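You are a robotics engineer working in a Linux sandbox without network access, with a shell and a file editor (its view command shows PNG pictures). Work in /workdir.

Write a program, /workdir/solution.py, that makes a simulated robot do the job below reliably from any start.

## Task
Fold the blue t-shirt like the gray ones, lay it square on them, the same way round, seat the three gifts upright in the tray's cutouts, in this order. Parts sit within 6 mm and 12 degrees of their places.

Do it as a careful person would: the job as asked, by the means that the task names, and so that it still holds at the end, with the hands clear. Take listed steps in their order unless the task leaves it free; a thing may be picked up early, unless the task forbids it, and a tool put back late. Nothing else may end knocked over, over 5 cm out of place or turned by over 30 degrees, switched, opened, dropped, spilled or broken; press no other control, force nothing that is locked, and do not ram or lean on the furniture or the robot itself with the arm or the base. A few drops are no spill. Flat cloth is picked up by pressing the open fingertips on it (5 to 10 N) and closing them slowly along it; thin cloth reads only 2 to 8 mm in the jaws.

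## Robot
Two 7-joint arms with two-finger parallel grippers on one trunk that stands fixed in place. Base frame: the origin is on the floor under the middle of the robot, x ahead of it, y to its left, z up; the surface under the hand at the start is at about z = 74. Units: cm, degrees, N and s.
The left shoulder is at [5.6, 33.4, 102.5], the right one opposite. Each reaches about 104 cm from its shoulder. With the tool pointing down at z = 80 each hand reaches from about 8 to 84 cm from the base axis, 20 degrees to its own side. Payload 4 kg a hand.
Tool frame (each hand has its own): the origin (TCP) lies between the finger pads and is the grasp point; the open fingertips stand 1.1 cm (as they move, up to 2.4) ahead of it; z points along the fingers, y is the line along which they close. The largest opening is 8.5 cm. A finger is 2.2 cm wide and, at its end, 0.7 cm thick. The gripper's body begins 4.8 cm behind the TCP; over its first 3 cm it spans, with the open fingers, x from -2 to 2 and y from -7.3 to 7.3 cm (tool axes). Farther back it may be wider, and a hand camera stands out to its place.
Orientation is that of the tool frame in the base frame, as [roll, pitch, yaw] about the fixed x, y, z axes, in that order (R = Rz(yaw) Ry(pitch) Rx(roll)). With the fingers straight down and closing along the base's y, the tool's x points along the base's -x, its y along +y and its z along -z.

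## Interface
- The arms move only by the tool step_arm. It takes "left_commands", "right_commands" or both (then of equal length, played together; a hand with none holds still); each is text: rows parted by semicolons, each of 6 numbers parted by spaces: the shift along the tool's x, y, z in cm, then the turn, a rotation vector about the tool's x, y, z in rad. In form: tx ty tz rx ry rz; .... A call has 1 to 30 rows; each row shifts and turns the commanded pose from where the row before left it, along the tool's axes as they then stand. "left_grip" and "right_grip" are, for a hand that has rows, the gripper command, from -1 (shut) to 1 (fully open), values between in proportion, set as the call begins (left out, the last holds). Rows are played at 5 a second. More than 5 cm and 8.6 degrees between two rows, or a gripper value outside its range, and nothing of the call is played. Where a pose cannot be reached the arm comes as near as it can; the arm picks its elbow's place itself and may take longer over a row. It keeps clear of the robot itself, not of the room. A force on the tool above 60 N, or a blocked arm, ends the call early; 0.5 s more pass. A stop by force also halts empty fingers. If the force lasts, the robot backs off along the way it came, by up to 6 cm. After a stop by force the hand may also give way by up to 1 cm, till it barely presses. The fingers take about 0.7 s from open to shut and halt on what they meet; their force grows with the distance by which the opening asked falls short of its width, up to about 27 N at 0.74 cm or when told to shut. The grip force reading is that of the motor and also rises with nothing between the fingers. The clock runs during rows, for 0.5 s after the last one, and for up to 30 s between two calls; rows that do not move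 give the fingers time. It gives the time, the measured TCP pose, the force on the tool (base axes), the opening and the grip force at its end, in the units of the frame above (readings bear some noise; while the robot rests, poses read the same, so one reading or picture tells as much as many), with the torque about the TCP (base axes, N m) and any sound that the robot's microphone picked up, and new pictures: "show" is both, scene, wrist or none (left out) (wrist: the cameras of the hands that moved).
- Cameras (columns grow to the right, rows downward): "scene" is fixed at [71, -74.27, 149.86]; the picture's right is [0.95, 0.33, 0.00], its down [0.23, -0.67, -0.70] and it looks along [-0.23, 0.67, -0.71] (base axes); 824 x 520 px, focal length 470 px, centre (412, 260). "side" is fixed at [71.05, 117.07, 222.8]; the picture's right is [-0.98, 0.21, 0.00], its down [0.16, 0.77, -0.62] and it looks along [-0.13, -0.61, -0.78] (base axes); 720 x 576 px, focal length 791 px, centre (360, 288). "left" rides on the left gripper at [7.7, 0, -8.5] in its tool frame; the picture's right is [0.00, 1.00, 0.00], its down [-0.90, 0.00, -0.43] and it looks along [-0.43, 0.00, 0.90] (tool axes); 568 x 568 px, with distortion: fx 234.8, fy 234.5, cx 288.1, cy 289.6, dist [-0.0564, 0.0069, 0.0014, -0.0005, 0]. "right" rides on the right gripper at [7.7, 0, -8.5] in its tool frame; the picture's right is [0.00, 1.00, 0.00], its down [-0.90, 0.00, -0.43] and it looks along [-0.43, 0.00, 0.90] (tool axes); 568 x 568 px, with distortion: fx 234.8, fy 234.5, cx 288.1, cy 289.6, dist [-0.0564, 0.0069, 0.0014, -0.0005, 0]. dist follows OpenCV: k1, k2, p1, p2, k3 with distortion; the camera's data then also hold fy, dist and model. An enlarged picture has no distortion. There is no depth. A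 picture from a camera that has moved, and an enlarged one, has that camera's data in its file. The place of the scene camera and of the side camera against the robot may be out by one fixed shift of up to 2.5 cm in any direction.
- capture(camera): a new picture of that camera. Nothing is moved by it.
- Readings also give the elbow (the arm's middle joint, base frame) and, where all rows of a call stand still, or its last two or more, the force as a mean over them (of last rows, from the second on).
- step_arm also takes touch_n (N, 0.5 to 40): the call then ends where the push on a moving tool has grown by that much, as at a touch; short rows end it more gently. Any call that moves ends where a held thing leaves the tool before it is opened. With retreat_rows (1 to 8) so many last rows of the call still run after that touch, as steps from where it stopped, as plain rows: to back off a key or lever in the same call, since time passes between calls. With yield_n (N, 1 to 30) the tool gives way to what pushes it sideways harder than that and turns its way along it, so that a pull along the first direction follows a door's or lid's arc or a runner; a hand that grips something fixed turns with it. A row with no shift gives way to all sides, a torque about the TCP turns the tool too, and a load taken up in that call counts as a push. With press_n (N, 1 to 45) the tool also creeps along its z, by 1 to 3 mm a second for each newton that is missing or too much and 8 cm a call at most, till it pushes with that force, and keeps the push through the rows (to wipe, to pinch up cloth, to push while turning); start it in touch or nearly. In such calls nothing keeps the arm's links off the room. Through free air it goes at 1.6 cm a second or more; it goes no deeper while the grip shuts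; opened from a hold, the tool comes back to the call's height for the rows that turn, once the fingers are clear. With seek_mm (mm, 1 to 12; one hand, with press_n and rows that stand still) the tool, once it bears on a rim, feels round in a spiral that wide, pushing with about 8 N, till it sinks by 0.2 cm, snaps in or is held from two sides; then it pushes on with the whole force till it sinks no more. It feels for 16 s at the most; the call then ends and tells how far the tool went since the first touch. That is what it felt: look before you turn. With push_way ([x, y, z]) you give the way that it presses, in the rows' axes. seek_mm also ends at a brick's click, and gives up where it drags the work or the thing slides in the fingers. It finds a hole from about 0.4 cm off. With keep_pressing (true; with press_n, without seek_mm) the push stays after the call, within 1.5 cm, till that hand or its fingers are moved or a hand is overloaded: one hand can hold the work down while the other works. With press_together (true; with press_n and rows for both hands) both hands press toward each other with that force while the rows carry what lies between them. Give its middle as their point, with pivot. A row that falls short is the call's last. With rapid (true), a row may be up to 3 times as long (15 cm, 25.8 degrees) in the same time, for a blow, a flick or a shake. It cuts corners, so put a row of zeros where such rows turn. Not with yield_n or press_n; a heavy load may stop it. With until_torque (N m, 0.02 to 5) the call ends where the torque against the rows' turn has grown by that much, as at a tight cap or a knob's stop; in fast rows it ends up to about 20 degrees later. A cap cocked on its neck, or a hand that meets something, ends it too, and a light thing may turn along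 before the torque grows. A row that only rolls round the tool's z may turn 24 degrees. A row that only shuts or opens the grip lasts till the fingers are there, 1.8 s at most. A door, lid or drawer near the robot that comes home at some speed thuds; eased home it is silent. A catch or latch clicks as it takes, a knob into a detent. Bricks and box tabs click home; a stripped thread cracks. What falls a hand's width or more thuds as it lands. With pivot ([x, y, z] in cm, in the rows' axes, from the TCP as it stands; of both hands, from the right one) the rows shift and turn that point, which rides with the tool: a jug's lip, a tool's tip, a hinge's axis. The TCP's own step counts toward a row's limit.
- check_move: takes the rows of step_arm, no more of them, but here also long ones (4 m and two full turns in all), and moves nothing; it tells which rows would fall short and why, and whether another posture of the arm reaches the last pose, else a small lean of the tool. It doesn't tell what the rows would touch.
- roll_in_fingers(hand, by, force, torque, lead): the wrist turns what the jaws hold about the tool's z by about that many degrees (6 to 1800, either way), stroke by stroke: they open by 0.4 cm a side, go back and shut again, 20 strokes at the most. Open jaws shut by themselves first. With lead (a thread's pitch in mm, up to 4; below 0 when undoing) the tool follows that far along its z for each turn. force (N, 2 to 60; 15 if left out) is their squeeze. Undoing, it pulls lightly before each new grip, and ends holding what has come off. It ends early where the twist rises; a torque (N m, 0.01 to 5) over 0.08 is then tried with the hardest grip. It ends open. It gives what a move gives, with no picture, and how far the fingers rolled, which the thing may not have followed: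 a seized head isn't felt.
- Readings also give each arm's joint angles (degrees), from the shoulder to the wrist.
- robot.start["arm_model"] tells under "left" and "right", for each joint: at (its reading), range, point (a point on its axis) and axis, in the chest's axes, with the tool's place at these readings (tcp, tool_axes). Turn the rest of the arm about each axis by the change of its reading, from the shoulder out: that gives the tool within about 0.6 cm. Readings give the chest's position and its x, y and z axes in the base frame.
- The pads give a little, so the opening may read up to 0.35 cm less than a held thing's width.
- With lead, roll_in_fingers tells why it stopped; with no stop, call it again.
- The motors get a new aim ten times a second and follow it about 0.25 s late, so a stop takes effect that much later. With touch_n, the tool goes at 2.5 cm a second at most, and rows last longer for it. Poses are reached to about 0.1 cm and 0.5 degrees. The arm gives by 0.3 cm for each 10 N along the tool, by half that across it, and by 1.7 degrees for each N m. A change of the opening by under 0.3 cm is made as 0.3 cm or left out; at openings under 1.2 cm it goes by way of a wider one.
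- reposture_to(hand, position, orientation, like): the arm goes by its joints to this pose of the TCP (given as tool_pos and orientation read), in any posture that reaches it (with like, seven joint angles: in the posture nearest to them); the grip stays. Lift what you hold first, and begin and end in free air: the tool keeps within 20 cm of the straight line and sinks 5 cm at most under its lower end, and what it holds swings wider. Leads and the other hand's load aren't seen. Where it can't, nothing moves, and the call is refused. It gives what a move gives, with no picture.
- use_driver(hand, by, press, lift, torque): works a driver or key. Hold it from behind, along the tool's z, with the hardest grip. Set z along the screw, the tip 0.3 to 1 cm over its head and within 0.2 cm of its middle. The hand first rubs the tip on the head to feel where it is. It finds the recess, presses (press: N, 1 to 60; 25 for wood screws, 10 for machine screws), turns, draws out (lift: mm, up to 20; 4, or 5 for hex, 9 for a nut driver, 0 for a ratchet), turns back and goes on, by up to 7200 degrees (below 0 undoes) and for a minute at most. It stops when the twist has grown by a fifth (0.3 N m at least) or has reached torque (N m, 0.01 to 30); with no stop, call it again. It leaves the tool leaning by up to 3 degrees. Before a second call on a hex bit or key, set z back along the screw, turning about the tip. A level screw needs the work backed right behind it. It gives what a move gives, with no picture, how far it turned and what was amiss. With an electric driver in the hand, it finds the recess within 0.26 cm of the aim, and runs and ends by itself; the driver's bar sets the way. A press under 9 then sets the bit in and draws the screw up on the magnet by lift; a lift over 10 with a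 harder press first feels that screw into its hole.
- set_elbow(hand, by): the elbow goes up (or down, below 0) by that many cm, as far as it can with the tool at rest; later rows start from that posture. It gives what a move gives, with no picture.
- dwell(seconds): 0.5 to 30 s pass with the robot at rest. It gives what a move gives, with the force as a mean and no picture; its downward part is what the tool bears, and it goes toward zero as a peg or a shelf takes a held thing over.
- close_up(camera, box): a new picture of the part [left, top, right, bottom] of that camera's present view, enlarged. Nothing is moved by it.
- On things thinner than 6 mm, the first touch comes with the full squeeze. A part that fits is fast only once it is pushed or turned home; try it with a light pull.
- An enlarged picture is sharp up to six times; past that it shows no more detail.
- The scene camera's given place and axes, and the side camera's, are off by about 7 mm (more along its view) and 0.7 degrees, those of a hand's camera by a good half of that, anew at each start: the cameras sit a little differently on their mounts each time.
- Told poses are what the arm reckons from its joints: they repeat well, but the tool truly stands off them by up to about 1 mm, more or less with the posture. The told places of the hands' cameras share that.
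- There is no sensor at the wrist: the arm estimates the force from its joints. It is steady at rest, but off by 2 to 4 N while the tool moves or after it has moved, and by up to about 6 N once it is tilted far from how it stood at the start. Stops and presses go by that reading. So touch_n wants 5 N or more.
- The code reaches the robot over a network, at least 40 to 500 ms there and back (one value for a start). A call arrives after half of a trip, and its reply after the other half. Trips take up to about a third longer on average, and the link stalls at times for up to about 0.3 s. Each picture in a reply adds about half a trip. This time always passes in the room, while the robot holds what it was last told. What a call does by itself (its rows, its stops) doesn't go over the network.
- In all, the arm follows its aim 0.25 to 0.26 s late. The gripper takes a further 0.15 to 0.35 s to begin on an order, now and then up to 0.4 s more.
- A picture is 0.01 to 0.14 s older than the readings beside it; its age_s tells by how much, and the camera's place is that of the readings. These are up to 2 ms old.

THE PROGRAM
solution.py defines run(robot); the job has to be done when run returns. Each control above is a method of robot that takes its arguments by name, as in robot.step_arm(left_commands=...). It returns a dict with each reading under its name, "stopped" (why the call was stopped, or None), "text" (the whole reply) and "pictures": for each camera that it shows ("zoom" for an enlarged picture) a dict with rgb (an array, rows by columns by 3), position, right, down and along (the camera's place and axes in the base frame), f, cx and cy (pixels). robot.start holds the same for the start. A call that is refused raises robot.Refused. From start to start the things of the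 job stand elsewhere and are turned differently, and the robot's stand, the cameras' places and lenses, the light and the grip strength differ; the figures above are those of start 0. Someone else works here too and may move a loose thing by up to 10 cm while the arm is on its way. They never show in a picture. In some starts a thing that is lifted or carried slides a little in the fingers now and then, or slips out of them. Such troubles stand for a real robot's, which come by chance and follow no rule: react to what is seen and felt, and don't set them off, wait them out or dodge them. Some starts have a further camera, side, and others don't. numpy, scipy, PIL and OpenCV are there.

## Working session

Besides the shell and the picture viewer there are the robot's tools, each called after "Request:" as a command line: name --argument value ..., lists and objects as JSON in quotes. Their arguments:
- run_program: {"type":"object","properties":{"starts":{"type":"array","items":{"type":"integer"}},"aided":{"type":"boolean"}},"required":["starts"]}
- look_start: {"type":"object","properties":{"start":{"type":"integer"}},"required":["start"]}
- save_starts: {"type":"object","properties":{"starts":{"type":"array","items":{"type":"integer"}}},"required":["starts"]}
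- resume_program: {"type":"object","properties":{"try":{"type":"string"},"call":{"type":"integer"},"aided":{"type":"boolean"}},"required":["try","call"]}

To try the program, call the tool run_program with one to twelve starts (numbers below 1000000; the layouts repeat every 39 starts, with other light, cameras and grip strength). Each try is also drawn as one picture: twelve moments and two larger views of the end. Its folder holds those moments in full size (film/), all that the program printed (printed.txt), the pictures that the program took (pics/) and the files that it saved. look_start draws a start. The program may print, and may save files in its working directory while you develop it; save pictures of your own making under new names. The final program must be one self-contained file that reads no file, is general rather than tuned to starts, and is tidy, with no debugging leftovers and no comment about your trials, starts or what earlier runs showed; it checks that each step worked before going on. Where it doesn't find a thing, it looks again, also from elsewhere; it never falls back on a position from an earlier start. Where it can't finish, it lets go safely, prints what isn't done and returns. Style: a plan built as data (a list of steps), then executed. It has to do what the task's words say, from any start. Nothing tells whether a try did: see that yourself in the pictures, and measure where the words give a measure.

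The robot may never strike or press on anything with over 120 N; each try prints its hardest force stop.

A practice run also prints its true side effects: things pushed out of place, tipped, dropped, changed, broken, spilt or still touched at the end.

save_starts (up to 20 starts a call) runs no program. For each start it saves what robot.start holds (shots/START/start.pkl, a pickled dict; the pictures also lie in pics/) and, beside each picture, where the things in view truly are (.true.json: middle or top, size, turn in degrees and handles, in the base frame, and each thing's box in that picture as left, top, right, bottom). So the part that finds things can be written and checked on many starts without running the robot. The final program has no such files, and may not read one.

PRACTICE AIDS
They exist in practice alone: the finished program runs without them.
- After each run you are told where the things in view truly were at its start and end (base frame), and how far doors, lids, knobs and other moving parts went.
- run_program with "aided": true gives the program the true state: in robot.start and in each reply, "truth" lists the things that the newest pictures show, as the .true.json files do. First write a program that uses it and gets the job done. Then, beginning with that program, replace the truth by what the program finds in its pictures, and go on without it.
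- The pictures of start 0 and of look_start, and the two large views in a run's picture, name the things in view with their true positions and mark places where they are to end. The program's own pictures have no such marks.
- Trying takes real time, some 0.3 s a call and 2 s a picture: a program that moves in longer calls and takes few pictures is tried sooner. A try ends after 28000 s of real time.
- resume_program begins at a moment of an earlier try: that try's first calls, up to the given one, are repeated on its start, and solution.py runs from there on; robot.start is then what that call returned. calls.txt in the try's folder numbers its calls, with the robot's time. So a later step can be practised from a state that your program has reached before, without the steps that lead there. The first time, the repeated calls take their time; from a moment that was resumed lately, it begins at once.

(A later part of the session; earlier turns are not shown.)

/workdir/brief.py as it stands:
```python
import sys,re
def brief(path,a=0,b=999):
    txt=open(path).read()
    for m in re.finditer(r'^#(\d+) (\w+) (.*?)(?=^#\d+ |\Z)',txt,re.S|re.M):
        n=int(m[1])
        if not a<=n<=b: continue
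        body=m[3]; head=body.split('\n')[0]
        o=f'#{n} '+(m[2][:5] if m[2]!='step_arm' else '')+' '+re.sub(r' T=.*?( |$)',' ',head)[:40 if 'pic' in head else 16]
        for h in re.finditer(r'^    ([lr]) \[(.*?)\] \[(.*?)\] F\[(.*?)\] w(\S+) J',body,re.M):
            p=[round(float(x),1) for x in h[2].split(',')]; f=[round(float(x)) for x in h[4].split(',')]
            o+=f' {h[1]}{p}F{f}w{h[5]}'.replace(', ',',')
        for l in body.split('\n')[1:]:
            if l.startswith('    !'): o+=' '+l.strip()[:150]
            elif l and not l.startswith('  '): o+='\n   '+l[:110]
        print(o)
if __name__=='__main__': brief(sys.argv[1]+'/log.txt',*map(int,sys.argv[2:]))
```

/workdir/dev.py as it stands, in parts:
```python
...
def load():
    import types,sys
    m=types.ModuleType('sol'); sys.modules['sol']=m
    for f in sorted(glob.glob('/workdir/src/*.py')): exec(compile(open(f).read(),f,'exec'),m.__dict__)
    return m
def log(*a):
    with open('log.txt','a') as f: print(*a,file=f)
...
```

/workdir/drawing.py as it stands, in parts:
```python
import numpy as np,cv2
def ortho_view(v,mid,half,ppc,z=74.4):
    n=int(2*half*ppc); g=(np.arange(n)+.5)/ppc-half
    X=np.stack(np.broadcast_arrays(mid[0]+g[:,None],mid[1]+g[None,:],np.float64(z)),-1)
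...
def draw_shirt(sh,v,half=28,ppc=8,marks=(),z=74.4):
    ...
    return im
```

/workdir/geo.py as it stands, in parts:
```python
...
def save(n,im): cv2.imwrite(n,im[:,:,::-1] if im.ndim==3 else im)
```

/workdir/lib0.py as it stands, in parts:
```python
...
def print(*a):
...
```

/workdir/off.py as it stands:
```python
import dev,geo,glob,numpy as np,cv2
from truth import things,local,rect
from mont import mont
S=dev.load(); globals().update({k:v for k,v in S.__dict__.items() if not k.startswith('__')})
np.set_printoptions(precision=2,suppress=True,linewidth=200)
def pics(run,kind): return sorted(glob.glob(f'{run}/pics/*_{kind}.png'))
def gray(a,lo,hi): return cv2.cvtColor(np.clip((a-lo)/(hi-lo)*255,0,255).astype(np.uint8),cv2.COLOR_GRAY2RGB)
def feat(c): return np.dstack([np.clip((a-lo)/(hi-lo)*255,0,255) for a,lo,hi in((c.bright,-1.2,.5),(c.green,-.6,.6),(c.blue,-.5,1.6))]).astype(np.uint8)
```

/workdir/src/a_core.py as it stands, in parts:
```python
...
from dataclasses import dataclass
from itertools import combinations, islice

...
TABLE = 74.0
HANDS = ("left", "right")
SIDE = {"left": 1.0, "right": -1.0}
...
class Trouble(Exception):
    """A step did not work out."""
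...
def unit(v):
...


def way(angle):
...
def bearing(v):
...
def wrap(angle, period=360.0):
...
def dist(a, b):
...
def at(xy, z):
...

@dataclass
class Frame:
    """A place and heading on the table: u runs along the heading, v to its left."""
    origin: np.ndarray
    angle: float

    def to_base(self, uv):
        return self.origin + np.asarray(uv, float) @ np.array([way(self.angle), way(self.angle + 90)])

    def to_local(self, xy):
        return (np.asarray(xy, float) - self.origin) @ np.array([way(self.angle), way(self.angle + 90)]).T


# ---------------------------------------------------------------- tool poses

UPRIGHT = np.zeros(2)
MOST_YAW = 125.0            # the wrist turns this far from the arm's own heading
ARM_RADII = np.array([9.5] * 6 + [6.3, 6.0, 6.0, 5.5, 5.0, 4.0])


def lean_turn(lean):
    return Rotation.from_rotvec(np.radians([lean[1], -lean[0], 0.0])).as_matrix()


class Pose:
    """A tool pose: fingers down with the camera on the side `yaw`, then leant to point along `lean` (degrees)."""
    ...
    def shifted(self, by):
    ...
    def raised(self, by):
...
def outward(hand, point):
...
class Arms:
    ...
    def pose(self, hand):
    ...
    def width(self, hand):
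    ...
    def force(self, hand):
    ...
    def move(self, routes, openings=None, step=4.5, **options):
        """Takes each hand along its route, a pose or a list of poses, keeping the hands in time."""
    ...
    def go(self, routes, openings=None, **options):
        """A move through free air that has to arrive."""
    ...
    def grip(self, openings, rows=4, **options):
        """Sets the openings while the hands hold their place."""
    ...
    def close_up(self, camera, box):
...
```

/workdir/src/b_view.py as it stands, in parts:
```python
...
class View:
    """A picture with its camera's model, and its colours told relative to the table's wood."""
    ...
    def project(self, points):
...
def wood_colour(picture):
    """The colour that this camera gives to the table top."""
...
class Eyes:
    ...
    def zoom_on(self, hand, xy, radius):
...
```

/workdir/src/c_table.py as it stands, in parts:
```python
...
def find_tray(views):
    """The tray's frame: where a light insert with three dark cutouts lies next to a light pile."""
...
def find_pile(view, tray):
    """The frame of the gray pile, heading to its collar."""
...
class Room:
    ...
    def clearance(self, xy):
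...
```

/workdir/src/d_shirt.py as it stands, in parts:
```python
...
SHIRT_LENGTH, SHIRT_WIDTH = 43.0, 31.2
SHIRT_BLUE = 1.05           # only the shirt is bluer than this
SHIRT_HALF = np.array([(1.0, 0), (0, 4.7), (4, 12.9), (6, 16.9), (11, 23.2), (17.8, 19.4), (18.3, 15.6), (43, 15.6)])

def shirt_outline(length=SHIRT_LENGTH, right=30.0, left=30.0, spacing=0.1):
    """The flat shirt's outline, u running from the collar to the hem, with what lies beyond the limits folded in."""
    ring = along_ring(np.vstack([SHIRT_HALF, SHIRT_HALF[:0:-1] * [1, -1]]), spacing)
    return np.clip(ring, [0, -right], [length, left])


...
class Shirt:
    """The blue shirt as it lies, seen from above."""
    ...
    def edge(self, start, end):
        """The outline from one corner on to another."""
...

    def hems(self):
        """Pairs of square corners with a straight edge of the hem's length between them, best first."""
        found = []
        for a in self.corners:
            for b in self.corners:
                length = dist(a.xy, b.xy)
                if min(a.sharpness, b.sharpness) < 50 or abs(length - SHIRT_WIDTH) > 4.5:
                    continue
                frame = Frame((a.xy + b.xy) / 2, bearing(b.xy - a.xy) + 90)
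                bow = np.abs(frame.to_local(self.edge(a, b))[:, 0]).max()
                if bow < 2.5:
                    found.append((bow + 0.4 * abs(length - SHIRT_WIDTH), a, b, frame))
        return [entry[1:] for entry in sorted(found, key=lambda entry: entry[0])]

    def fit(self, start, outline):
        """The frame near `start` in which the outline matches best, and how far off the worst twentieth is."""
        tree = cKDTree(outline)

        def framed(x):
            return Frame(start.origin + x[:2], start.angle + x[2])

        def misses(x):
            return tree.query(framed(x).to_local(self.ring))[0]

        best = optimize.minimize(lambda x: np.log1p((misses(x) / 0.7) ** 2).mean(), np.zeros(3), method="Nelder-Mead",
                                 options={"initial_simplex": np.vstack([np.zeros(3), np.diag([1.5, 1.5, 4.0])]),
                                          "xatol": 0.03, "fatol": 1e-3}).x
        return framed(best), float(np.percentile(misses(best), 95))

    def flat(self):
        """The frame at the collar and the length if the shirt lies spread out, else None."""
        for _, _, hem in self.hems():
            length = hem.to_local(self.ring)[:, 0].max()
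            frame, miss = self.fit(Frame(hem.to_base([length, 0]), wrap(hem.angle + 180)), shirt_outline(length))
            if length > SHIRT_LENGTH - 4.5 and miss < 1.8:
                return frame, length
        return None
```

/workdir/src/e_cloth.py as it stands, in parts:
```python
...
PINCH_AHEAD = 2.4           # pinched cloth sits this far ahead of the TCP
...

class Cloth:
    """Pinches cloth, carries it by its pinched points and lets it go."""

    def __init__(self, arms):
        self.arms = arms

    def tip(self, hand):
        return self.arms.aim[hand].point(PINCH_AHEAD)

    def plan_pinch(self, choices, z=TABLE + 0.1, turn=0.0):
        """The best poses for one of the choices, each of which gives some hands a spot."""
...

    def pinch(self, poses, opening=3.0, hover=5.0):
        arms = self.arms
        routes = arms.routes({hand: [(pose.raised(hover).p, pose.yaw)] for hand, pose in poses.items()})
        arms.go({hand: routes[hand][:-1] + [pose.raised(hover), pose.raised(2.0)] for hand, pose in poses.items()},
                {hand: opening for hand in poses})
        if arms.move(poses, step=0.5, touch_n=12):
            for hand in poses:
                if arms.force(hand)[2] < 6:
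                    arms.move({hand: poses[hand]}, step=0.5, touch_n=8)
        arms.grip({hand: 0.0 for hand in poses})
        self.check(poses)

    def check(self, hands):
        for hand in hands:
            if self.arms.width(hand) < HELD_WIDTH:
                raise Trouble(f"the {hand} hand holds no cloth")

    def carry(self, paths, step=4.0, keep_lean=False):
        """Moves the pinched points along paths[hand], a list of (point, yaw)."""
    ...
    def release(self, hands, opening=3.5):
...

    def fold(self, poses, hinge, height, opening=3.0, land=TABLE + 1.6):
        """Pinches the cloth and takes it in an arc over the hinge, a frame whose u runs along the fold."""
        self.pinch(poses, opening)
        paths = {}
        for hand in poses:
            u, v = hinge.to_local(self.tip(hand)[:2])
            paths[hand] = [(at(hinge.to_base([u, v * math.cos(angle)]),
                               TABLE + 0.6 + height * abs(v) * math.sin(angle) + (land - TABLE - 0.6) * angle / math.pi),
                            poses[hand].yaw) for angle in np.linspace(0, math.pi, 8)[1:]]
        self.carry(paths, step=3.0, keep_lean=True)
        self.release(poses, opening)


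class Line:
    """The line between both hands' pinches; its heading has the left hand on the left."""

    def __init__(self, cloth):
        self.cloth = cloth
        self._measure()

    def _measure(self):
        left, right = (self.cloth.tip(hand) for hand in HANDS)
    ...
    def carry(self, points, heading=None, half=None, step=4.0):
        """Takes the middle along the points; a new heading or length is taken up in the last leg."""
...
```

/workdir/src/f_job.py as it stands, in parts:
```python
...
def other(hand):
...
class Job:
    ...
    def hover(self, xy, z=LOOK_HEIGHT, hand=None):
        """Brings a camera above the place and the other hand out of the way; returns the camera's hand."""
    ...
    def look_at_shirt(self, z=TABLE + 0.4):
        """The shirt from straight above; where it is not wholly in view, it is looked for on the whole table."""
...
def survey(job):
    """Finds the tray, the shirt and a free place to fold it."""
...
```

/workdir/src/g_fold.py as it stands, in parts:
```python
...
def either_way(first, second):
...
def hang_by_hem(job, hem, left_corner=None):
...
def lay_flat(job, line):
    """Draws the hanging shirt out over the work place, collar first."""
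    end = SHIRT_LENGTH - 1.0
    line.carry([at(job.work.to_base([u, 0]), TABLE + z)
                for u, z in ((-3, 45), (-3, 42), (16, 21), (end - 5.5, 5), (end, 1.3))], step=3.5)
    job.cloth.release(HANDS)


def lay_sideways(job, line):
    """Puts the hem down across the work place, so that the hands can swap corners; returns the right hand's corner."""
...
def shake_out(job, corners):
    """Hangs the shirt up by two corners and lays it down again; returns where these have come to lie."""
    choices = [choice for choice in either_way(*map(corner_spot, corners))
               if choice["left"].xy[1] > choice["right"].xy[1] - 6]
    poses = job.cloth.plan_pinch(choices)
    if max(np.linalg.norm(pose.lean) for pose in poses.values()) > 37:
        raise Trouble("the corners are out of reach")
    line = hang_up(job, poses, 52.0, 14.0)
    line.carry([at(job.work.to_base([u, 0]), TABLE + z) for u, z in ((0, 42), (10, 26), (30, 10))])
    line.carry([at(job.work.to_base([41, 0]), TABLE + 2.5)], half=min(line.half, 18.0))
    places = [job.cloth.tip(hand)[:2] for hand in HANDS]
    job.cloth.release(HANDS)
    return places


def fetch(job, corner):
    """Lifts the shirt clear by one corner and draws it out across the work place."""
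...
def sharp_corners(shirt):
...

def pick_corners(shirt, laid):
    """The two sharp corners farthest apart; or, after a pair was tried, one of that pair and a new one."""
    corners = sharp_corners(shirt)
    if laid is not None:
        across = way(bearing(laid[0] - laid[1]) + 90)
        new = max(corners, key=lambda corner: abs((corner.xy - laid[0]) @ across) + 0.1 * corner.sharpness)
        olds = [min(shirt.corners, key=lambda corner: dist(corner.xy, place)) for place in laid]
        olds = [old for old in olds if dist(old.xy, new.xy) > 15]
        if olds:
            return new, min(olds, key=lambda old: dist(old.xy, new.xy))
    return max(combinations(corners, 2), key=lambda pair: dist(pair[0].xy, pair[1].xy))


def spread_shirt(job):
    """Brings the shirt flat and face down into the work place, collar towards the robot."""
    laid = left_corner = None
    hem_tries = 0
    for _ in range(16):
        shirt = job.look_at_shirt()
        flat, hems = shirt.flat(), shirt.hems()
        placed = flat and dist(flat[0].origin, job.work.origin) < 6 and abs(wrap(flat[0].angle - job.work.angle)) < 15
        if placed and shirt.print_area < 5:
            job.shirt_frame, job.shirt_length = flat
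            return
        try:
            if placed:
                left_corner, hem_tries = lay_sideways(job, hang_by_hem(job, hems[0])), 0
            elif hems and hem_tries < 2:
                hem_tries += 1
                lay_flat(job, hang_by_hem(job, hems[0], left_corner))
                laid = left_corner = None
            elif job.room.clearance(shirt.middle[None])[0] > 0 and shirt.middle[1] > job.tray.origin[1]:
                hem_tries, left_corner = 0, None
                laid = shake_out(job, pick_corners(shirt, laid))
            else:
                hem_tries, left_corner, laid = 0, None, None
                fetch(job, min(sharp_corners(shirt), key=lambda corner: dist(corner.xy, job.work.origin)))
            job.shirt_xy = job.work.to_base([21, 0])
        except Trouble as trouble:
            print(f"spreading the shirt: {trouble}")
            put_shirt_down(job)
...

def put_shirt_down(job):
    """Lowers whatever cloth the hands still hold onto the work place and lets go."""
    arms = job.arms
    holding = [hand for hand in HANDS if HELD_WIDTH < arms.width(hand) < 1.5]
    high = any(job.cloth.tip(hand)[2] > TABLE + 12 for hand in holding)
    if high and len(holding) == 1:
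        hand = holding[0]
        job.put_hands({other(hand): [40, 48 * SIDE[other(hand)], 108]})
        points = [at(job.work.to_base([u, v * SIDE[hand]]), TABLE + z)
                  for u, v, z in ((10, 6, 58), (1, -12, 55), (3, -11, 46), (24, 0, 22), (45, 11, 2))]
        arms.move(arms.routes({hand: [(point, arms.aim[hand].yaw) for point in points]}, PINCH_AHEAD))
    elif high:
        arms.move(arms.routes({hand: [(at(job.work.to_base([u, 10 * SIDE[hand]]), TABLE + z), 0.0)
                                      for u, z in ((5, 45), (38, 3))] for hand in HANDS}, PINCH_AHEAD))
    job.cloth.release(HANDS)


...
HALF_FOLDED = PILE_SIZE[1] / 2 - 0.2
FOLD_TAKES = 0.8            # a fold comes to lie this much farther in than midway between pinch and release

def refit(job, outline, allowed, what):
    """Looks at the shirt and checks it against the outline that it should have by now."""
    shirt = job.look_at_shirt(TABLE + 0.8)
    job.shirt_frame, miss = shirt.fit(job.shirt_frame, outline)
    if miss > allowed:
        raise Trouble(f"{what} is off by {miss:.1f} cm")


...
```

```bash
cd /workdir; python3 brief.py runs/010_start1 | sed -n '/LOOK 8/,$p' | grep -v -e 'close' -e EXC -e File -e '^    ' | cut -c1-160; for r in runs/009_start*; do echo $r; python3 brief.py $r | tail -14 | cut -c1-170; done | head -90
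```

```text
   LOOK 8 fold_side area 704 print 0 whole True [53.1 -1.7]
   FIT [33.   1.4] -9.3 miss 1.17 u -0.3 41.0 v [(-8.8, 9.4), (-8.9, 8.7), (-8.8, 8.8), (-8.3, 9.0), (-7.8, 9.1)]
   >> fold_hem_up
#81  5s sim 4.6  l[73.3,3.0,78.8]F[-1,2,-3]w3.52/0.0 r[70.3,-12.4,78.6]F[-2,1,0]w3.49/0.1
#82  8s sim 1.4  l[73.3,3.0,77.0]F[-3,2,2]w3.52/0.4 r[70.3,-12.4,76.7]F[-3,1,4]w3.52/0.1
#83  20s sim 2.0  l[73.3,2.7,77.2]F[-4,1,4]w0.41/22.0 r[70.3,-12.4,76.7]F[-3,0,4]w0.15/22.1
#84  28s sim 4.0  l[40.5,8.0,78.8]F[0,2,2]w0.36/21.3 r[38.8,-6.8,79.2]F[-1,1,0]w0.15/22.1
#85  16s sim 2.0  l[40.6,8.1,78.8]F[-1,2,1]w3.55/0.1 r[38.8,-6.8,79.1]F[-1,1,1]w3.43/0.0
#86  7s sim 1.0  l[40.5,8.0,83.9]F[-3,0,-1]w3.55/0.1 r[38.8,-6.8,84.1]F[0,2,0]w3.49/0.1
#87  6s sim 4.0  l[41.9,36.4,108.0]F[0,0,-1]w3.55/0.1 r[47.2,-2.0,116.0]F[-1,0,1]w3.43/0.1
   LOOK 9 fold_hem_up area 385 print 0 whole True [44.3  0.2]
   FIT [32.   1.8] -7.3 miss 1.77 u 1.3 22.7 v [(-9.8, 9.7), (-9.4, 9.3), (-9.2, 9.1)]
#89  2s sim 4.1  l[41.9,20.1,108.0]F[-2,1,0]w3.55/0.0 r[46.4,-43.2,110.1]F[-1,2,0]w3.49/0.0
#90 captu 1s {'camera': 'right'} pic 120_right.png
   pile Frame(origin=array([ 48.02284876, -41.81513092]), angle=-15)
   >> stack_shirt
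#92  6s sim 5.2  l[54.0,6.5,79.0]F[0,2,0]w4.56/0.0 r[52.0,-8.3,79.0]F[-2,0,0]w4.49/0.0
#93  11s sim 1.4  l[54.0,6.5,77.1]F[2,-1,4]w4.56/0.1 r[52.0,-8.4,77.1]F[0,2,4]w4.49/0.0
#94  21s sim 2.0  l[54.1,6.5,77.3]F[0,0,7]w0.83/15.5 r[52.0,-8.3,77.2]F[-3,2,4]w0.8/15.6
#95  28s sim 3.1  l[41.2,8.2,105.3]F[-1,2,-3]w0.8/14.1 r[39.2,-6.7,105.4]F[-1,2,0]w0.8/15.8
#96  32s sim 4.0  l[61.2,-36.8,104.2]F[-1,0,1]w0.77/13.6 r[57.7,-52.3,105.5]F[-1,4,0]w0.8/15.0
#97  36s sim 3.7  l[40.5,-31.7,82.5]F[1,-1,2]w0.8/14.9 r[36.1,-46.3,82.8]F[2,2,1]w0.8/14.9
#98  21s sim 2.0  l[40.4,-31.6,82.2]F[-1,-1,-1]w4.49/0.0 r[36.1,-46.3,82.8]F[-1,0,0]w4.49/0.0
#99  8s sim 1.1  l[40.4,-31.6,87.2]F[0,-1,-2]w4.49/0.1 r[36.1,-46.3,87.7]F[-1,2,0]w4.49/0.1
#100  7s sim 4.6  l[42.0,20.1,108.0]F[-1,0,-1]w4.49/0.0 r[41.5,-42.0,116.2]F[-1,1,1]w4.49/0.1
   LOOK 10 stack_shirt area 399 print 15 whole True [ 45.5 -42.1]
   FIT [ 56.5 -46.4] 159.0 miss 0.86 u 0.2 22.6 v [(-8.8, 9.3), (-10.2, 9.5), (-8.8, 9.2)]
   ON PILE u -13.586777242014582 9.722230875601785 v -10.901873708211996 9.440393095380305
#102 captu 1s {'camera': 'scene'} pic 134_scene.png
   wall 7508.97514462471
runs/009_start102
   bundle 18.06566634686778 17.077948078752417
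   pile Frame(origin=array([ 50.5, -38.9]), angle=2.0) {'name': 'folded gray t-shirt', 'centre': [50.5, -38.9, 77
#51  8s sim 5.0  l[63.1,11.6,79.0]F[0,-1,2]w2.96/0.0 r[63.1,-1.5,78.9]F[2,0,0]w2.96/0.0
#52  12s sim 1.2  l[63.1,11.6,77.2]F[-1,0,3]w2.96/0.4 r[63.2,-1.4,77.2]F[1,-1,4]w3.0/0.3
#53  88s sim 6.4  l[63.1,11.5,77.3]F[0,-1,3]w0.6/22.4 r[63.2,-1.3,77.3]F[2,0,5]w0.64/20.9
#54  65s sim 5.6  l[62.2,-30.9,100.3]F[2,-2,0]w0.48/39.0 r[63.6,-45.0,100.6]F[0,1,-1]w0.44/39.1
#55  54s sim 4.0  l[39.4,-32.6,82.6]F[1,1,3]w0.48/38.3 r[40.1,-45.8,82.4]F[3,2,4]w0.44/38.8
#56  28s sim 2.9  l[39.4,-32.5,82.5]F[-1,1,1]w4.48/0.0 r[40.0,-45.8,82.2]F[0,0,0]w4.44/0.1
#57  8s sim 1.4  l[39.4,-32.5,90.5]F[0,0,1]w4.48/0.2 r[39.9,-45.8,90.2]F[2,-1,0]w4.44/0.1
#58  3s sim 3.4  l[41.8,-0.8,110.2]F[0,0,2]w8.48/0.0 r[44.3,-39.0,115.8]F[0,0,0]w8.48/0.1
#59 close 2s {'camera': 'right', 'box': [67, 0, 50
   LOOK piled area 482 [([38.1, -48.0], 60), ([61.3, -49.2], 69), ([61.2, -31.7], 63), ([56.2, -29.0], 43), ([37.
#60 captu 2s {'camera': 'scene'} pic 080_scene.png
   wall 5591.620060682297
runs/009_start141
   bundle 26.10861589063996 24.667972497133697
   pile Frame(origin=array([ 50.5, -38.9]), angle=2.0) {'name': 'folded gray t-shirt', 'centre': [50.5, -38.9, 77
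#51  5s sim 3.7  l[58.3,11.4,78.9]F[-1,3,0]w4.0/0.1 r[58.5,-1.9,79.0]F[0,-2,1]w4.0/0.0 ! stops so far: 1
#52  6s sim 1.0  l[58.3,11.4,76.9]F[2,3,0]w4.0/0.0 r[58.5,-1.9,77.0]F[0,-3,2]w4.0/0.0 ! stops so far: 1
#53  34s sim 4.6  l[58.2,11.1,77.0]F[1,-2,1]w0.0/31.1 r[58.5,-1.9,77.1]F[0,2,1]w0.41/38.5 ! stops so far: 1
#54  52s sim 6.4  l[62.3,-30.8,107.0]F[1,1,2]w0.0/31.5 r[63.7,-44.9,107.8]F[-1,1,0]w0.41/39.1 ! stops so far: 1 pic 072_scene.png
#55  49s sim 4.2  l[40.8,-32.4,82.4]F[3,0,0]w0.0/30.9 r[41.2,-45.6,82.7]F[1,1,1]w0.41/38.3 ! stops so far: 1 pic 073_scene.png
#56  21s sim 2.3  l[40.8,-32.4,82.4]F[3,0,0]w4.48/0.1 r[41.2,-45.6,82.7]F[0,1,0]w4.55/0.0 ! stops so far: 1
#57  10s sim 1.2  l[40.8,-32.4,90.4]F[-2,0,0]w4.48/0.1 r[41.2,-45.6,90.7]F[-1,1,0]w4.55/0.1 ! stops so far: 1
#58  4s sim 3.2  l[42.1,-1.0,110.1]F[0,1,0]w8.47/0.1 r[44.4,-38.9,116.2]F[0,1,1]w8.51/0.0 ! stops so far: 1
#59 close 1s {'camera': 'right', 'box': [69, 0, 50
   LOOK piled area 492 [([38.3, -51.7], 59), ([61.1, -54.7], 73), ([66.2, -51.8], 51), ([72.1, -40.4], 43), ([65.
#60 captu 1s {'camera': 'scene'} pic 078_scene.png
   wall 5412.153760433197
runs/009_start180
   bundle 27.315480961080084 26.482487281542646
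   pile Frame(origin=array([ 50.5, -38.9]), angle=2.0) {'name': 'folded gray t-shirt', 'centre': [50.5, -38.9, 77
#51  4s sim 5.0  l[50.4,9.1,78.8]F[2,0,0]w4.0/0.2 r[50.5,-5.1,78.9]F[0,1,0]w4.05/0.1
#52  5s sim 1.3  l[50.4,9.2,76.9]F[0,1,0]w4.0/0.1 r[50.4,-5.2,76.9]F[1,0,-1]w4.05/0.0
#53  33s sim 6.4  l[50.4,9.2,76.9]F[0,1,0]w0.24/9.0 r[50.4,-5.1,77.0]F[1,0,-2]w0.0/29.5
#54  37s sim 6.4  l[62.5,-30.1,108.6]F[-3,2,2]w0.24/9.1 r[63.5,-45.4,109.8]F[0,0,-1]w0.0/29.2
#55  26s sim 4.4  l[40.1,-31.8,82.2]F[1,0,-1]w0.24/8.3 r[40.1,-46.2,82.7]F[1,0,0]w0.0/29.5
#56  20s sim 3.4  l[40.1,-31.8,82.1]F[1,0,-2]w4.52/0.0 r[40.1,-46.3,82.7]F[0,1,-1]w4.49/0.0
#57  14s sim 1.6  l[40.1,-31.9,90.1]F[2,0,-1]w4.52/0.0 r[40.1,-46.2,90.7]F[0,1,-1]w4.49/0.0
#58  4s sim 3.3  l[42.1,-0.4,110.0]F[-1,0,0]w8.52/0.1 r[44.3,-39.2,116.2]F[0,2,0]w8.48/0.1
#59 close 2s {'camera': 'right', 'box': [65, 0, 49
   LOOK piled area 473 [([38.4, -33.2], 85), ([63.9, -36.1], 48), ([74.6, -25.2], 94), ([54.5, -21.8], 88), ([43.
#60 captu 2s {'camera': 'scene'} pic 080_scene.png
   wall 5323.060617685318
runs/009_start219
   bundle 21.73087765170466 17.0120316539923
   pile Frame(origin=array([ 50.5, -38.9]), angle=2.0) {'name': 'folded gray t-shirt', 'centre': [50.5, -38.9, 77
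#51  5s sim 4.9  l[57.0,11.4,79.0]F[1,-2,0]w3.04/0.1 r[57.6,-1.5,78.9]F[1,0,0]w2.99/0.1
#52  7s sim 1.2  l[57.0,11.3,77.1]F[0,-2,2]w3.04/0.1 r[57.6,-1.5,77.1]F[0,-2,6]w2.99/0.0
#53  18s sim 2.4  l[57.0,11.4,77.0]F[0,-2,0]w0.0/26.9 r[57.8,-1.4,77.2]F[1,0,5]w0.43/37.2
#54  90s sim 5.6  l[62.3,-30.7,104.5]F[2,1,1]w0.0/26.5 r[63.8,-44.9,104.7]F[0,0,0]w0.32/37.6
#55  79s sim 4.3  l[39.2,-32.5,82.8]F[1,-1,0]w0.0/26.4 r[40.1,-45.8,82.4]F[3,1,3]w0.32/36.5
#56  25s sim 3.1  l[39.2,-32.5,82.7]F[1,-1,1]w4.52/0.1 r[40.0,-45.8,82.3]F[2,1,0]w4.47/0.1
#57  12s sim 1.4  l[39.1,-32.4,90.7]F[0,-2,1]w4.52/0.1 r[39.9,-45.8,90.4]F[1,1,-1]w4.52/0.1
#58  4s sim 3.2  l[42.0,-0.7,110.2]F[0,-1,0]w8.53/0.1 r[44.4,-38.9,115.9]F[2,0,-1]w8.47/0.0
#59 close 2s {'camera': 'right', 'box': [74, 0, 50
   LOOK piled area 521 [([38.2, -47.0], 63), ([42.0, -50.1], 35), ([62.6, -50.5], 42), ([67.7, -30.3], 78), ([60.
#60 captu 2s {'camera': 'scene'} pic 077_scene.png
   wall 5462.6454157829285
runs/009_start24
   bundle 22.015348712714648 28.281628082745964
   pile Frame(origin=array([ 50.5, -38.9]), angle=2.0) {'name': 'folded gray t-shirt', 'centre': [50.5, -38.9, 77
#51  4s sim 4.1  l[62.2,8.5,79.1]F[0,1,0]w4.0/0.1 r[62.5,-4.5,79.0]F[0,-2,-1]w4.03/0.1
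#52  5s sim 1.1  l[62.1,8.5,77.1]F[0,0,1]w4.03/0.4 r[62.4,-4.6,77.0]F[-1,0,0]w4.03/0.1
#53  16s sim 2.2  l[62.2,8.4,77.2]F[0,1,3]w0.32/33.8 r[62.4,-4.6,77.0]F[0,0,0]w0.4/34.1
#54  42s sim 6.2  l[62.5,-30.6,104.3]F[-1,-1,0]w0.32/33.8 r[63.5,-44.9,104.7]F[-1,-1,0]w0.4/34.2
#55  36s sim 4.5  l[39.7,-32.6,82.7]F[0,1,-1]w0.29/33.7 r[40.0,-45.7,82.5]F[0,-2,1]w0.4/33.3
#56  12s sim 2.1  l[39.7,-32.6,82.7]F[0,1,0]w4.48/0.0 r[39.9,-45.7,82.5]F[-1,-1,0]w4.52/0.2
#57  3s sim 1.2  l[39.6,-32.5,90.7]F[2,0,-1]w4.48/0.0 r[40.0,-45.7,90.6]F[0,-3,-1]w4.52/0.0
#58  4s sim 3.8  l[42.0,-0.9,110.2]F[1,0,0]w8.48/0.0 r[44.3,-38.8,116.0]F[-1,-1,-1]w8.51/0.1
#59 close 2s {'camera': 'right', 'box': [69, 0, 50
   LOOK piled area 672 [([38.3, -51.9], 60), ([61.4, -39.3], 36), ([61.2, -32.3], 65), ([51.9, -21.5], 36)] 
#60 captu 1s {'camera': 'scene'} pic 077_scene.png
   wall 5309.675310134888
runs/009_start63
   bundle 20.2143544947593 18.168629219016722
   pile Frame(origin=array([ 50.5, -38.9]), angle=2.0) {'name': 'folded gray t-shirt', 'centre': [50.5, -38.9, 77
#51  10s sim 5.2  l[62.3,12.3,79.1]F[-2,-1,0]w5.04/0.1 r[62.8,-0.9,78.7]F[-1,1,0]w5.04/0.1
#52  13s sim 1.9  l[62.4,12.4,77.1]F[0,1,2]w5.04/0.9 r[62.9,-0.9,76.9]F[-1,1,3]w5.04/1.1
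#53  37s sim 2.3  l[62.4,12.3,77.4]F[0,1,5]w0.67/43.2 r[63.0,-0.8,77.2]F[1,-1,6]w0.8/37.9
#54  71s sim 5.5  l[62.3,-30.9,101.8]F[-1,-4,0]w0.63/42.9 r[63.5,-45.1,102.0]F[-2,1,-1]w0.71/35.2
#55  40s sim 3.8  l[40.2,-32.5,82.5]F[-2,-2,0]w0.63/43.2 r[40.6,-45.9,82.4]F[1,0,1]w0.76/35.3
#56  20s sim 2.0  l[40.2,-32.4,82.6]F[-3,-1,0]w4.56/0.0 r[40.6,-45.9,82.4]F[0,1,-2]w4.56/0.0
#57  10s sim 1.5  l[40.1,-32.4,90.6]F[-1,-1,0]w4.56/0.0 r[40.5,-45.8,90.4]F[-1,1,-1]w4.56/0.1
#58  4s sim 3.1  l[41.9,-0.8,110.2]F[-1,-1,-1]w8.53/0.1 r[44.3,-39.0,115.9]F[-2,2,-1]w8.53/0.1
#59 close 2s {'camera': 'right', 'box': [69, 0, 50
   LOOK piled area 505 [([36.6, -47.7], 58), ([59.0, -48.6], 38), ([61.1, -45.5], 35), ([62.2, -35.5], 40), ([59.
#60 captu 1s {'camera': 'scene'} pic 079_scene.png
   wall 5477.862406492233
```

```bash
cd /workdir; python3 - <<'E'
def sub(path,old,new,count=1):
    t=open(path).read(); assert old in t,(path,old); open(path,'w').write(t.replace(old,new,count))
def cut(path,a,b,new):
    t=open(path).read(); i=t.index(a); j=t.index(b,i) if b else len(t); open(path,'w').write(t[:i]+new+t[j:])
# ---- shirt
cut('src/d_shirt.py','    def hems(self):',None,'''    def hems(self):
        """Pairs of corners with a straight edge of the hem's length between them and the flanks beside, best first."""
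        found = []
        for a, b in permutations(self.corners, 2):
            length = dist(a.xy, b.xy)
            frame = Frame((a.xy + b.xy) / 2, bearing(b.xy - a.xy) + 90)
            bow = np.abs(frame.to_local(self.edge(a, b))[:, 0]).max()
            flanks = frame.to_local(self.ring[[a.index - 36, (b.index + 36) % len(self.ring)]])[:, 0].min()
            if abs(length - SHIRT_WIDTH) < 4.5 and bow < 2.5 and flanks > 6.3:
                found.append((bow + 0.4 * abs(length - SHIRT_WIDTH) - 0.5 * flanks, a, b, frame))
        return [entry[1:] for entry in sorted(found, key=lambda entry: entry[0])]

    def fit(self, start, length, right=UNFOLDED, left=UNFOLDED):
        """The frame near `start` in which the shirt's shape matches best, and how far off the worst twentieth is."""
        tree = cKDTree(shirt_outline(length, right, left))
        u, v = start.to_local(self.ring).T
        sleeves = (u < 21) & (((v > 11) & (left == UNFOLDED)) | ((v < -11) & (right == UNFOLDED)))

        def framed(x):
            return Frame(start.origin + x[:2], start.angle + x[2])

        def misses(x):
            return tree.query(framed(x).to_local(self.ring[~sleeves]))[0]

        best = optimize.minimize(lambda x: np.log1p((misses(x) / 0.7) ** 2).mean(), np.zeros(3), method="Nelder-Mead",
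                                 options={"initial_simplex": np.vstack([np.zeros(3), np.diag([1.5, 1.5, 4.0])]),
                                          "xatol": 0.03, "fatol": 1e-3}).x
        return framed(best), float(np.percentile(misses(best), 95))

    def flat(self, allowed):
        """The frame at the collar and the length if the shirt lies spread out, else None."""
        for _, _, hem in self.hems():
            length = hem.to_local(self.ring)[:, 0].max()
            frame, _ = self.fit(Frame(hem.to_base([length, 0]), wrap(hem.angle + 180)), length)
            frame, miss = self.fit(frame, length)
            u, v = frame.to_local(self.ring).T
            shoulders = min(v[u < 16].max(), -v[u < 16].min())
            if length > SHIRT_LENGTH - 4 and miss < allowed and shoulders > SHIRT_WIDTH / 2 - 0.5:
                return frame, length
        return None
''')
sub('src/d_shirt.py','def shirt_outline(length=SHIRT_LENGTH, right=30.0, left=30.0,','def shirt_outline(length=SHIRT_LENGTH, right=UNFOLDED, left=UNFOLDED,')
sub('src/d_shirt.py','SHIRT_BLUE = 1.05 ','SLEEVE_TIP, UNFOLDED = 23.2, 30.0\nSHIRT_BLUE = 1.05 ')
sub('src/a_core.py','import combinations, islice','import combinations, islice, permutations')
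# ---- cloth
cut('src/e_cloth.py','@dataclass\nclass Spot','class Cloth:','''@dataclass
class Spot:
    """A place to pinch: the jaws should close along the direction `across`, the more strictly the higher `care`."""
    xy: np.ndarray
    across: float
    care: float = 0.1
    scoop: float = 0.0      # the fingers lean this far towards `across`, so that the outer one reaches the table


def pinch_offers(hand, spot, z, turn):
    """Poses with the fingertips at height z beside the spot, from which the hand can still turn by `turn`."""
    heading, offers = outward(hand, spot.xy), []
    for swing in range(-180, 180, 15):
        yaw = heading + wrap(spot.across + 90 + swing - heading)
        if abs(yaw - heading) <= MOST_YAW:
            strain = max(abs(yaw - heading), abs(yaw + turn - heading))
            scoop = spot.scoop * (way(spot.across) @ way(yaw + 90)) * way(yaw + 90)
            for lean in (-20, -10, 0, 6, 12, 18, 24, 30, 36, 42):
                cost = spot.care * abs(wrap(swing, 180)) + 0.6 * abs(lean) + 0.03 * strain + max(strain - 110, 0) / 3
                tips = at(spot.xy, z + 1.1 * math.sin(math.radians(abs(lean))))
                offers.append((cost, Pose(tips, yaw, lean * way(yaw) + scoop, PINCH_AHEAD)))
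    return offers


''')
cut('src/e_cloth.py','    def pinch(self','    def check(','''    def pinch(self, poses, opening=3.0, hover=5.0, thickness=0.0, inward=None):
        """Pinches with each hand; one that gets less than that thickness tries again farther towards `inward`."""
        arms = self.arms
        routes = arms.routes({hand: [(pose.raised(hover).p, pose.yaw)] for hand, pose in poses.items()})
        arms.go({hand: routes[hand][:-1] + [pose.raised(hover), pose.raised(2.0)] for hand, pose in poses.items()},
                {hand: opening for hand in poses})
        self._press_and_shut(poses)
        thin = [hand for hand in poses if arms.width(hand) < thickness]
        if thin:
            again = {hand: poses[hand].shifted(at(0.7 * way(inward), -0.2)) for hand in thin}
            arms.grip({hand: opening + 1.0 for hand in thin})
            arms.go({hand: [arms.aim[hand].raised(2.5), again[hand].raised(2.5)] for hand in thin})
            self._press_and_shut(again)
        self.check(poses)

    def _press_and_shut(self, poses):
        arms = self.arms
        if arms.move(poses, step=0.5, touch_n=15):
            for hand in poses:
                if arms.force(hand)[2] < 8:
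                    arms.move({hand: poses[hand]}, step=0.5, touch_n=8)
        arms.grip({hand: 0.0 for hand in poses})

''')
cut('src/e_cloth.py','    def fold(self','class Line','''    def fold(self, hinge, land, slack):
        """Takes the pinched points in an arc over the hinge, a frame whose u runs along the fold.

        slack[hand] is the length of cloth that may be tucked away between that hand and the hinge."""
        paths = {hand: [] for hand in HANDS}
        for hand in HANDS:
            u, v = hinge.to_local(self.tip(hand)[:2])
            for share in np.arange(1, 9) / 8:
                along, up = way(180 * share)
                reach = v + math.copysign(0.3 * slack[hand] * share, v)
                z = TABLE + 0.6 + VARIANT.get("arc", 0.88) * (abs(v) + slack[hand]) * up + (land - TABLE - 0.6) * share
                paths[hand].append((at(hinge.to_base([u, reach * along]), z), self.arms.aim[hand].yaw))
        self.carry(paths, step=3.0, keep_lean=True)


''')
# ---- spread
cut('src/g_fold.py','def pick_corners','def put_shirt_down','''def pick_corners(shirt, laid):
    """The two sharp corners farthest apart; or, after a pair was tried, the corner that hung lowest and its opposite."""
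    corners = sharp_corners(shirt)
    if laid is None:
        return max(combinations(corners, 2), key=lambda pair: dist(pair[0].xy, pair[1].xy))
    across = way(bearing(laid[0] - laid[1]) + 90)
    new = max(shirt.corners, key=lambda corner: abs((corner.xy - laid[0]) @ across) + 0.1 * corner.sharpness)
    far = max(laid, key=lambda place: dist(place, new.xy))
    return new, min(shirt.corners, key=lambda corner: dist(corner.xy, far) - 0.03 * corner.sharpness)


def spread_shirt(job):
    """Brings the shirt flat and face down into the work place, collar towards the robot."""
    laid = left_corner = None
    hem_tries = 0
    for _ in range(18):
        shirt = job.look_at_shirt()
        flat, hems = shirt.flat(1.4 + 0.3 * hem_tries), shirt.hems()
        in_line = hems and abs(wrap(hems[0][2].angle + 180 - job.work.angle)) < 20
        face_up = shirt.print_area > 5
        if flat and in_line and not face_up and dist(flat[0].origin, job.work.origin) < 7:
            job.shirt_frame, job.shirt_length = flat
            return
        try:
            if in_line and face_up and shirt.area > 1150:
                left_corner, hem_tries = lay_sideways(job, hang_by_hem(job, hems[0])), 0
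            elif hems and hem_tries < 3:
                hem_tries += 1
                lay_flat(job, hang_by_hem(job, hems[0], left_corner))
                laid = left_corner = None
            elif job.room.clearance(shirt.middle[None])[0] > 0 and shirt.middle[1] > job.tray.origin[1]:
                hem_tries, left_corner = 0, None
                laid = shake_out(job, pick_corners(shirt, laid))
            else:
                hem_tries, left_corner, laid = 0, None, None
                fetch(job, min(sharp_corners(shirt), key=lambda corner: dist(corner.xy, job.work.origin)))
            job.shirt_xy = job.work.to_base([21, 0])
        except Trouble as trouble:
            print(f"spreading the shirt: {trouble}")
            put_shirt_down(job)
            laid = left_corner = None
    raise Trouble("the shirt does not lie flat")


''')
sub('src/g_fold.py','half=min(line.half, 18.0))','half=min(line.half, 15.0))')
sub('src/g_fold.py','for u, z in ((-3, 45), (-3, 42), (16, 21), (end - 5.5, 5), (end, 1.3))]','for u, z in ((-4, 45), (-4, 42), (14.5, 21), (end - 5.5, 5), (end, 1.3))]')
sub('src/g_fold.py','end = SHIRT_LENGTH - 1.0','end = SHIRT_LENGTH - 2.0')
cut('src/g_fold.py','def refit',None,'''def refit(job, what, allowed, *shape):
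    """Looks at the shirt and checks it against the shape that it should have by now."""
    shirt = job.look_at_shirt(TABLE + 0.8)
    job.shirt_frame, miss = shirt.fit(job.shirt_frame, *shape)
    if miss > allowed:
        raise Trouble(f"{what} is off by {miss:.1f} cm")


def fold_side(job, hand):
    """Folds the sleeve and the side that lie towards this hand in over the back."""
    side, frame, cloth = SIDE[hand], job.shirt_frame, job.cloth
    ring = frame.to_local(job.shirt.ring) * [1, side]
    sleeve = ring[(ring[:, 0] > 7) & (ring[:, 0] < 17)]
    room = job.room.clearance(frame.to_base(sleeve * [1, side]))
    tip = sleeve[np.argmax(sleeve[:, 1] + 1.5 * np.minimum(room - 1.5, 0) - 0.25 * np.abs(sleeve[:, 0] - 12))]
    flank = np.percentile(ring[ring[:, 0] > job.shirt_length - 5, 1], 95)
    hem = np.array([job.shirt_length - 2.0, flank - 1.0])
    spots = [Spot(frame.to_base(uv * [1, side]), frame.angle + 90) for uv in (tip + 1.4 * unit([12, 12] - tip), hem)]
    poses = cloth.plan_pinch(either_way(*spots))
    cloth.pinch(poses)
    at_sleeve = min(HANDS, key=lambda each: dist(poses[each].p[:2], spots[0].xy))
    slack = {at_sleeve: float(np.clip(SLEEVE_TIP - 0.5 - tip[1], 0, 4)), other(at_sleeve): 0.0}
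    cloth.fold(Frame(frame.to_base([0, side * (HALF_FOLDED + FOLD_TAKES)]), frame.angle), TABLE + 1.6, slack)
    cloth.release(HANDS, 3.0)
    refit(job, f"the {hand} fold", 3.2, job.shirt_length, HALF_FOLDED, HALF_FOLDED if hand == "left" else UNFOLDED)


def end_spots(job, outward_u, inset, **style):
    """A spot for each hand near the corners of the folded shirt's far (+1) or near (-1) end."""
    frame = job.shirt_frame
    u, v = frame.to_local(job.shirt.ring).T
    last = outward_u * u > (outward_u * u).max() - 6
    edges = dict(zip(("right", "left"), np.percentile(v[last], [6, 94])))
    spots = {}
    for hand in HANDS:
        across = edges[hand] - SIDE[hand] * 2.3
        end = (outward_u * u)[np.abs(v - across) < 0.7].max()
        spots[hand] = Spot(frame.to_base([outward_u * (end - inset), across]), frame.angle + 90 + 90 * outward_u, **style)
    return spots


def fold_hem_up(job):
    """Folds the lower part up over the back, to the length of the gray shirts."""
    frame, cloth = job.shirt_frame, job.cloth
    poses = cloth.plan_pinch([end_spots(job, 1, 1.4, care=0.3, scoop=4)])
    cloth.pinch(poses, 4.0, thickness=0.2, inward=frame.angle + 180)
    length = min(PILE_SIZE[0], job.shirt_length / 2 + VARIANT.get("hem_short", 3))
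    cloth.fold(Frame(frame.to_base([length + 0.3, 0]), frame.angle + 90), TABLE + 2.8, dict.fromkeys(HANDS, 0.0))
    cloth.release(HANDS, 4.0)
    refit(job, "the cross fold", 3.2, length, HALF_FOLDED, HALF_FOLDED)


def locate_pile(job):
    hand = job.hover(job.tray.origin, 110)
    view = job.eyes.view(hand)
    job.tray = find_tray([view])
    job.pile = find_pile(job.eyes.zoom_on(hand, job.tray.origin, 22), job.tray)


def stack_shirt(job):
    """Takes the folded shirt by one end, so that it turns face up, and lays it on the pile."""
    frame, pile, cloth = job.shirt_frame, job.pile, job.cloth
    end = VARIANT.get("by", 1)
    u, v = frame.to_local(job.shirt.ring).T
    length = np.median(u[(np.abs(v) < 6.5) & (u > 12)])
    spots = end_spots(job, end, VARIANT.get("inset", 1.5), care=0.3, scoop=VARIANT.get("scoop", 6))
    heading = frame.angle + wrap(pile.angle - frame.angle)
    cloth.pinch(cloth.plan_pinch([spots], TABLE + 0.3, heading - frame.angle), VARIANT.get("opening", 5.0),
                thickness=0.5, inward=frame.angle + 90 + 90 * end)
    line = Line(cloth)
    grip_u, grip_v = frame.to_local(line.middle[:2])
    hang = grip_u if end > 0 else length - grip_u
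    lifted = PILE_TOP + hang + 3.5
    line.carry([at(frame.to_base([grip_u - end * back, grip_v]), z)
                for back, z in ((2, TABLE + 8), (9, TABLE + 19), (13, lifted))], half=line.half + 0.3, step=3.5)
    last = -end * (hang - length / 2) + VARIANT.get("end", 1.0)
    line.carry([at(pile.to_base([last + end * hang, 0]), lifted)], heading + line.heading - frame.angle, step=3.5)
    job.peek()
    line.carry([at(pile.to_base([last + end * hang * along, 0]), PILE_TOP + 1.2 + hang * up)
                for along, up in ((1.0, 1.0), (0.65, 0.72), (0.3, 0.38), (0.1, 0.14), (0, 0.02))], step=2.5)
    job.peek()
    cloth.release(HANDS, 4.5)
    job.shirt_xy = pile.origin
''')
E
cat > exp.py <<'E'
import dev,time,os,numpy as np,geo,traceback
from dev import log
S=dev.load(); S.print=log; S.VARIANT={}
globals().update({k:v for k,v in S.__dict__.items() if not k.startswith('__')})
import hooks; hooks.install(S)
D=dict(by=-1,inset=1.9,opening=5.5,scoop=9,hem_short=1.3,end=0.0)
VARS={0:{},3:D,23:D,11:{},10:D,5:{}}
def run(robot):
    s=int(os.getcwd().split('start')[1]); S.VARIANT.update(VARS.get(s%39,{}))
    log('variant',S.VARIANT,'wall',time.time()%10000)
    job=S.Job(robot)
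    try:
        S.survey(job); log('work',job.work,'tray',job.tray)
        S.spread_shirt(job); S.fold_side(job,'right'); S.fold_side(job,'left'); S.fold_hem_up(job)
        S.locate_pile(job); log('pile',job.pile); S.stack_shirt(job)
        sh=job.look_at_shirt(80.0); f,m=sh.fit(Frame(job.pile.to_base([11.45,0]),job.pile.angle+180),22.9,9.25,9.25)
        uv=job.pile.to_local(sh.ring); log('ON PILE u',uv[:,0].min(),uv[:,0].max(),'v',uv[:,1].min(),uv[:,1].max())
    except Exception: log('EXC',traceback.format_exc())
    job.peek()
    log('wall',time.time()%10000)
E
cat > hooks.py <<'E'
"""dev hooks: logs and pictures around the solution's functions"""
import numpy as np,geo,cv2
from dev import log
from drawing import draw_shirt
N=[0]; TAG=['heap']
def install(S):
    def watch(name):
        f=getattr(S,name)
        def g(*a,**k):
            log('>>',name,*[x for x in a if isinstance(x,str)]); TAG[0]=name; return f(*a,**k)
        setattr(S,name,g)
    for n in 'lay_flat lay_sideways shake_out fetch put_shirt_down fold_side fold_hem_up stack_shirt'.split(): watch(n)
    init=S.Shirt.__init__
    def shirt_init(self,views,z=74.4):
        init(self,views,z)
        if len(views)==1:
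            N[0]+=1; geo.save(f'look{N[0]:02d}_{TAG[0]}.png',draw_shirt(self,views[0],28,8,z=z))
            log('LOOK',N[0],TAG[0],f'area {self.area:.0f} print {self.print_area:.0f} whole {self.whole} hems {len(self.hems())}',self.middle.round(1))
    S.Shirt.__init__=shirt_init
    fit=S.Shirt.fit
    def shirt_fit(self,start,*shape):
        f,m=fit(self,start,*shape); uv=f.to_local(self.ring)
        log('FIT',f.origin.round(1),round(f.angle,1),'miss',round(m,2),'u',uv[:,0].min().round(1),uv[:,0].max().round(1),'v',' '.join(f'{uv[np.abs(uv[:,0]-u)<.5,1].min():.1f}/{uv[np.abs(uv[:,0]-u)<.5,1].max():.1f}' for u in (5,12,19,28,36) if uv[:,0].min()+1<u<uv[:,0].max()-1)); return f,m
    S.Shirt.fit=shirt_fit
    def peek(job,mid=None,r=22):
        p=job.arms.robot.start['pictures']['scene']; v=S.View(p,np.ones(3))
        mid=S.at(job.tray.origin,86) if mid is None else mid
        c=v.project(np.array(mid,float)); h=r*p['f']/np.linalg.norm(mid-v.position)
        box=[max(c[0]-h,0),max(c[1]-h,0),min(c[0]+h,p['rgb'].shape[1]),min(c[1]+h,p['rgb'].shape[0])]
        try: im=job.arms.close_up('scene',box)['rgb']
        except Exception as e: log('peek failed',e); return
        N[0]+=1; geo.save(f'look{N[0]:02d}_peek.png',cv2.resize(im,(448,448),interpolation=cv2.INTER_AREA))
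    S.Job.peek=peek
E
cat > t2.py <<'E'
from off import *
import sys
S.VARIANT={}
for r in ['runs/010_start10','runs/010_start11','runs/010_start0','runs/010_start1','runs/010_start23']:
    wood={}
    import re
    txt=open(r+'/log.txt').read()
    for h in HANDS: wood[h]=wood_colour(geo.load(pics(r,h)[1]))
    out=[]
    for m in re.finditer(r"close_up.*?'camera': '(\w+)'.*? pic (\S+)\nLOOK (\d+)",txt):
        sh=Shirt([View(geo.load(f'{r}/pics/{m[2]}'),wood[m[1]])]); hs=sh.hems()
        out.append(f"{m[3]}:{'H%.0f'%hs[0][2].angle if hs else '-'}{'F' if sh.flat(1.4) else 'f' if sh.flat(2.0) else ''}")
    print(r,*out)
E
python3 t2.py
```

```text
runs/010_start10 1:- 2:- 3:- 4:- 5:- 6:- 7:- 8:- 9:- 10:H-0 11:H185F 12:H90 13:H183F
runs/010_start11 1:- 2:- 3:H-68 4:H161 5:- 6:H268 7:H-89 8:H190f 9:- 10:H265 11:H266 12:H266 13:H266 14:H191F 15:H-81 16:H187F 17:H194F 18:-
runs/010_start0 1:- 2:H7 3:H179F 4:- 5:- 6:- 7:-
runs/010_start1 1:- 2:H-3 3:H-5 4:H172F 5:H94 6:H171F 7:- 8:- 9:- 10:-
runs/010_start23 1:- 2:H5 3:H184F 4:- 5:-
```

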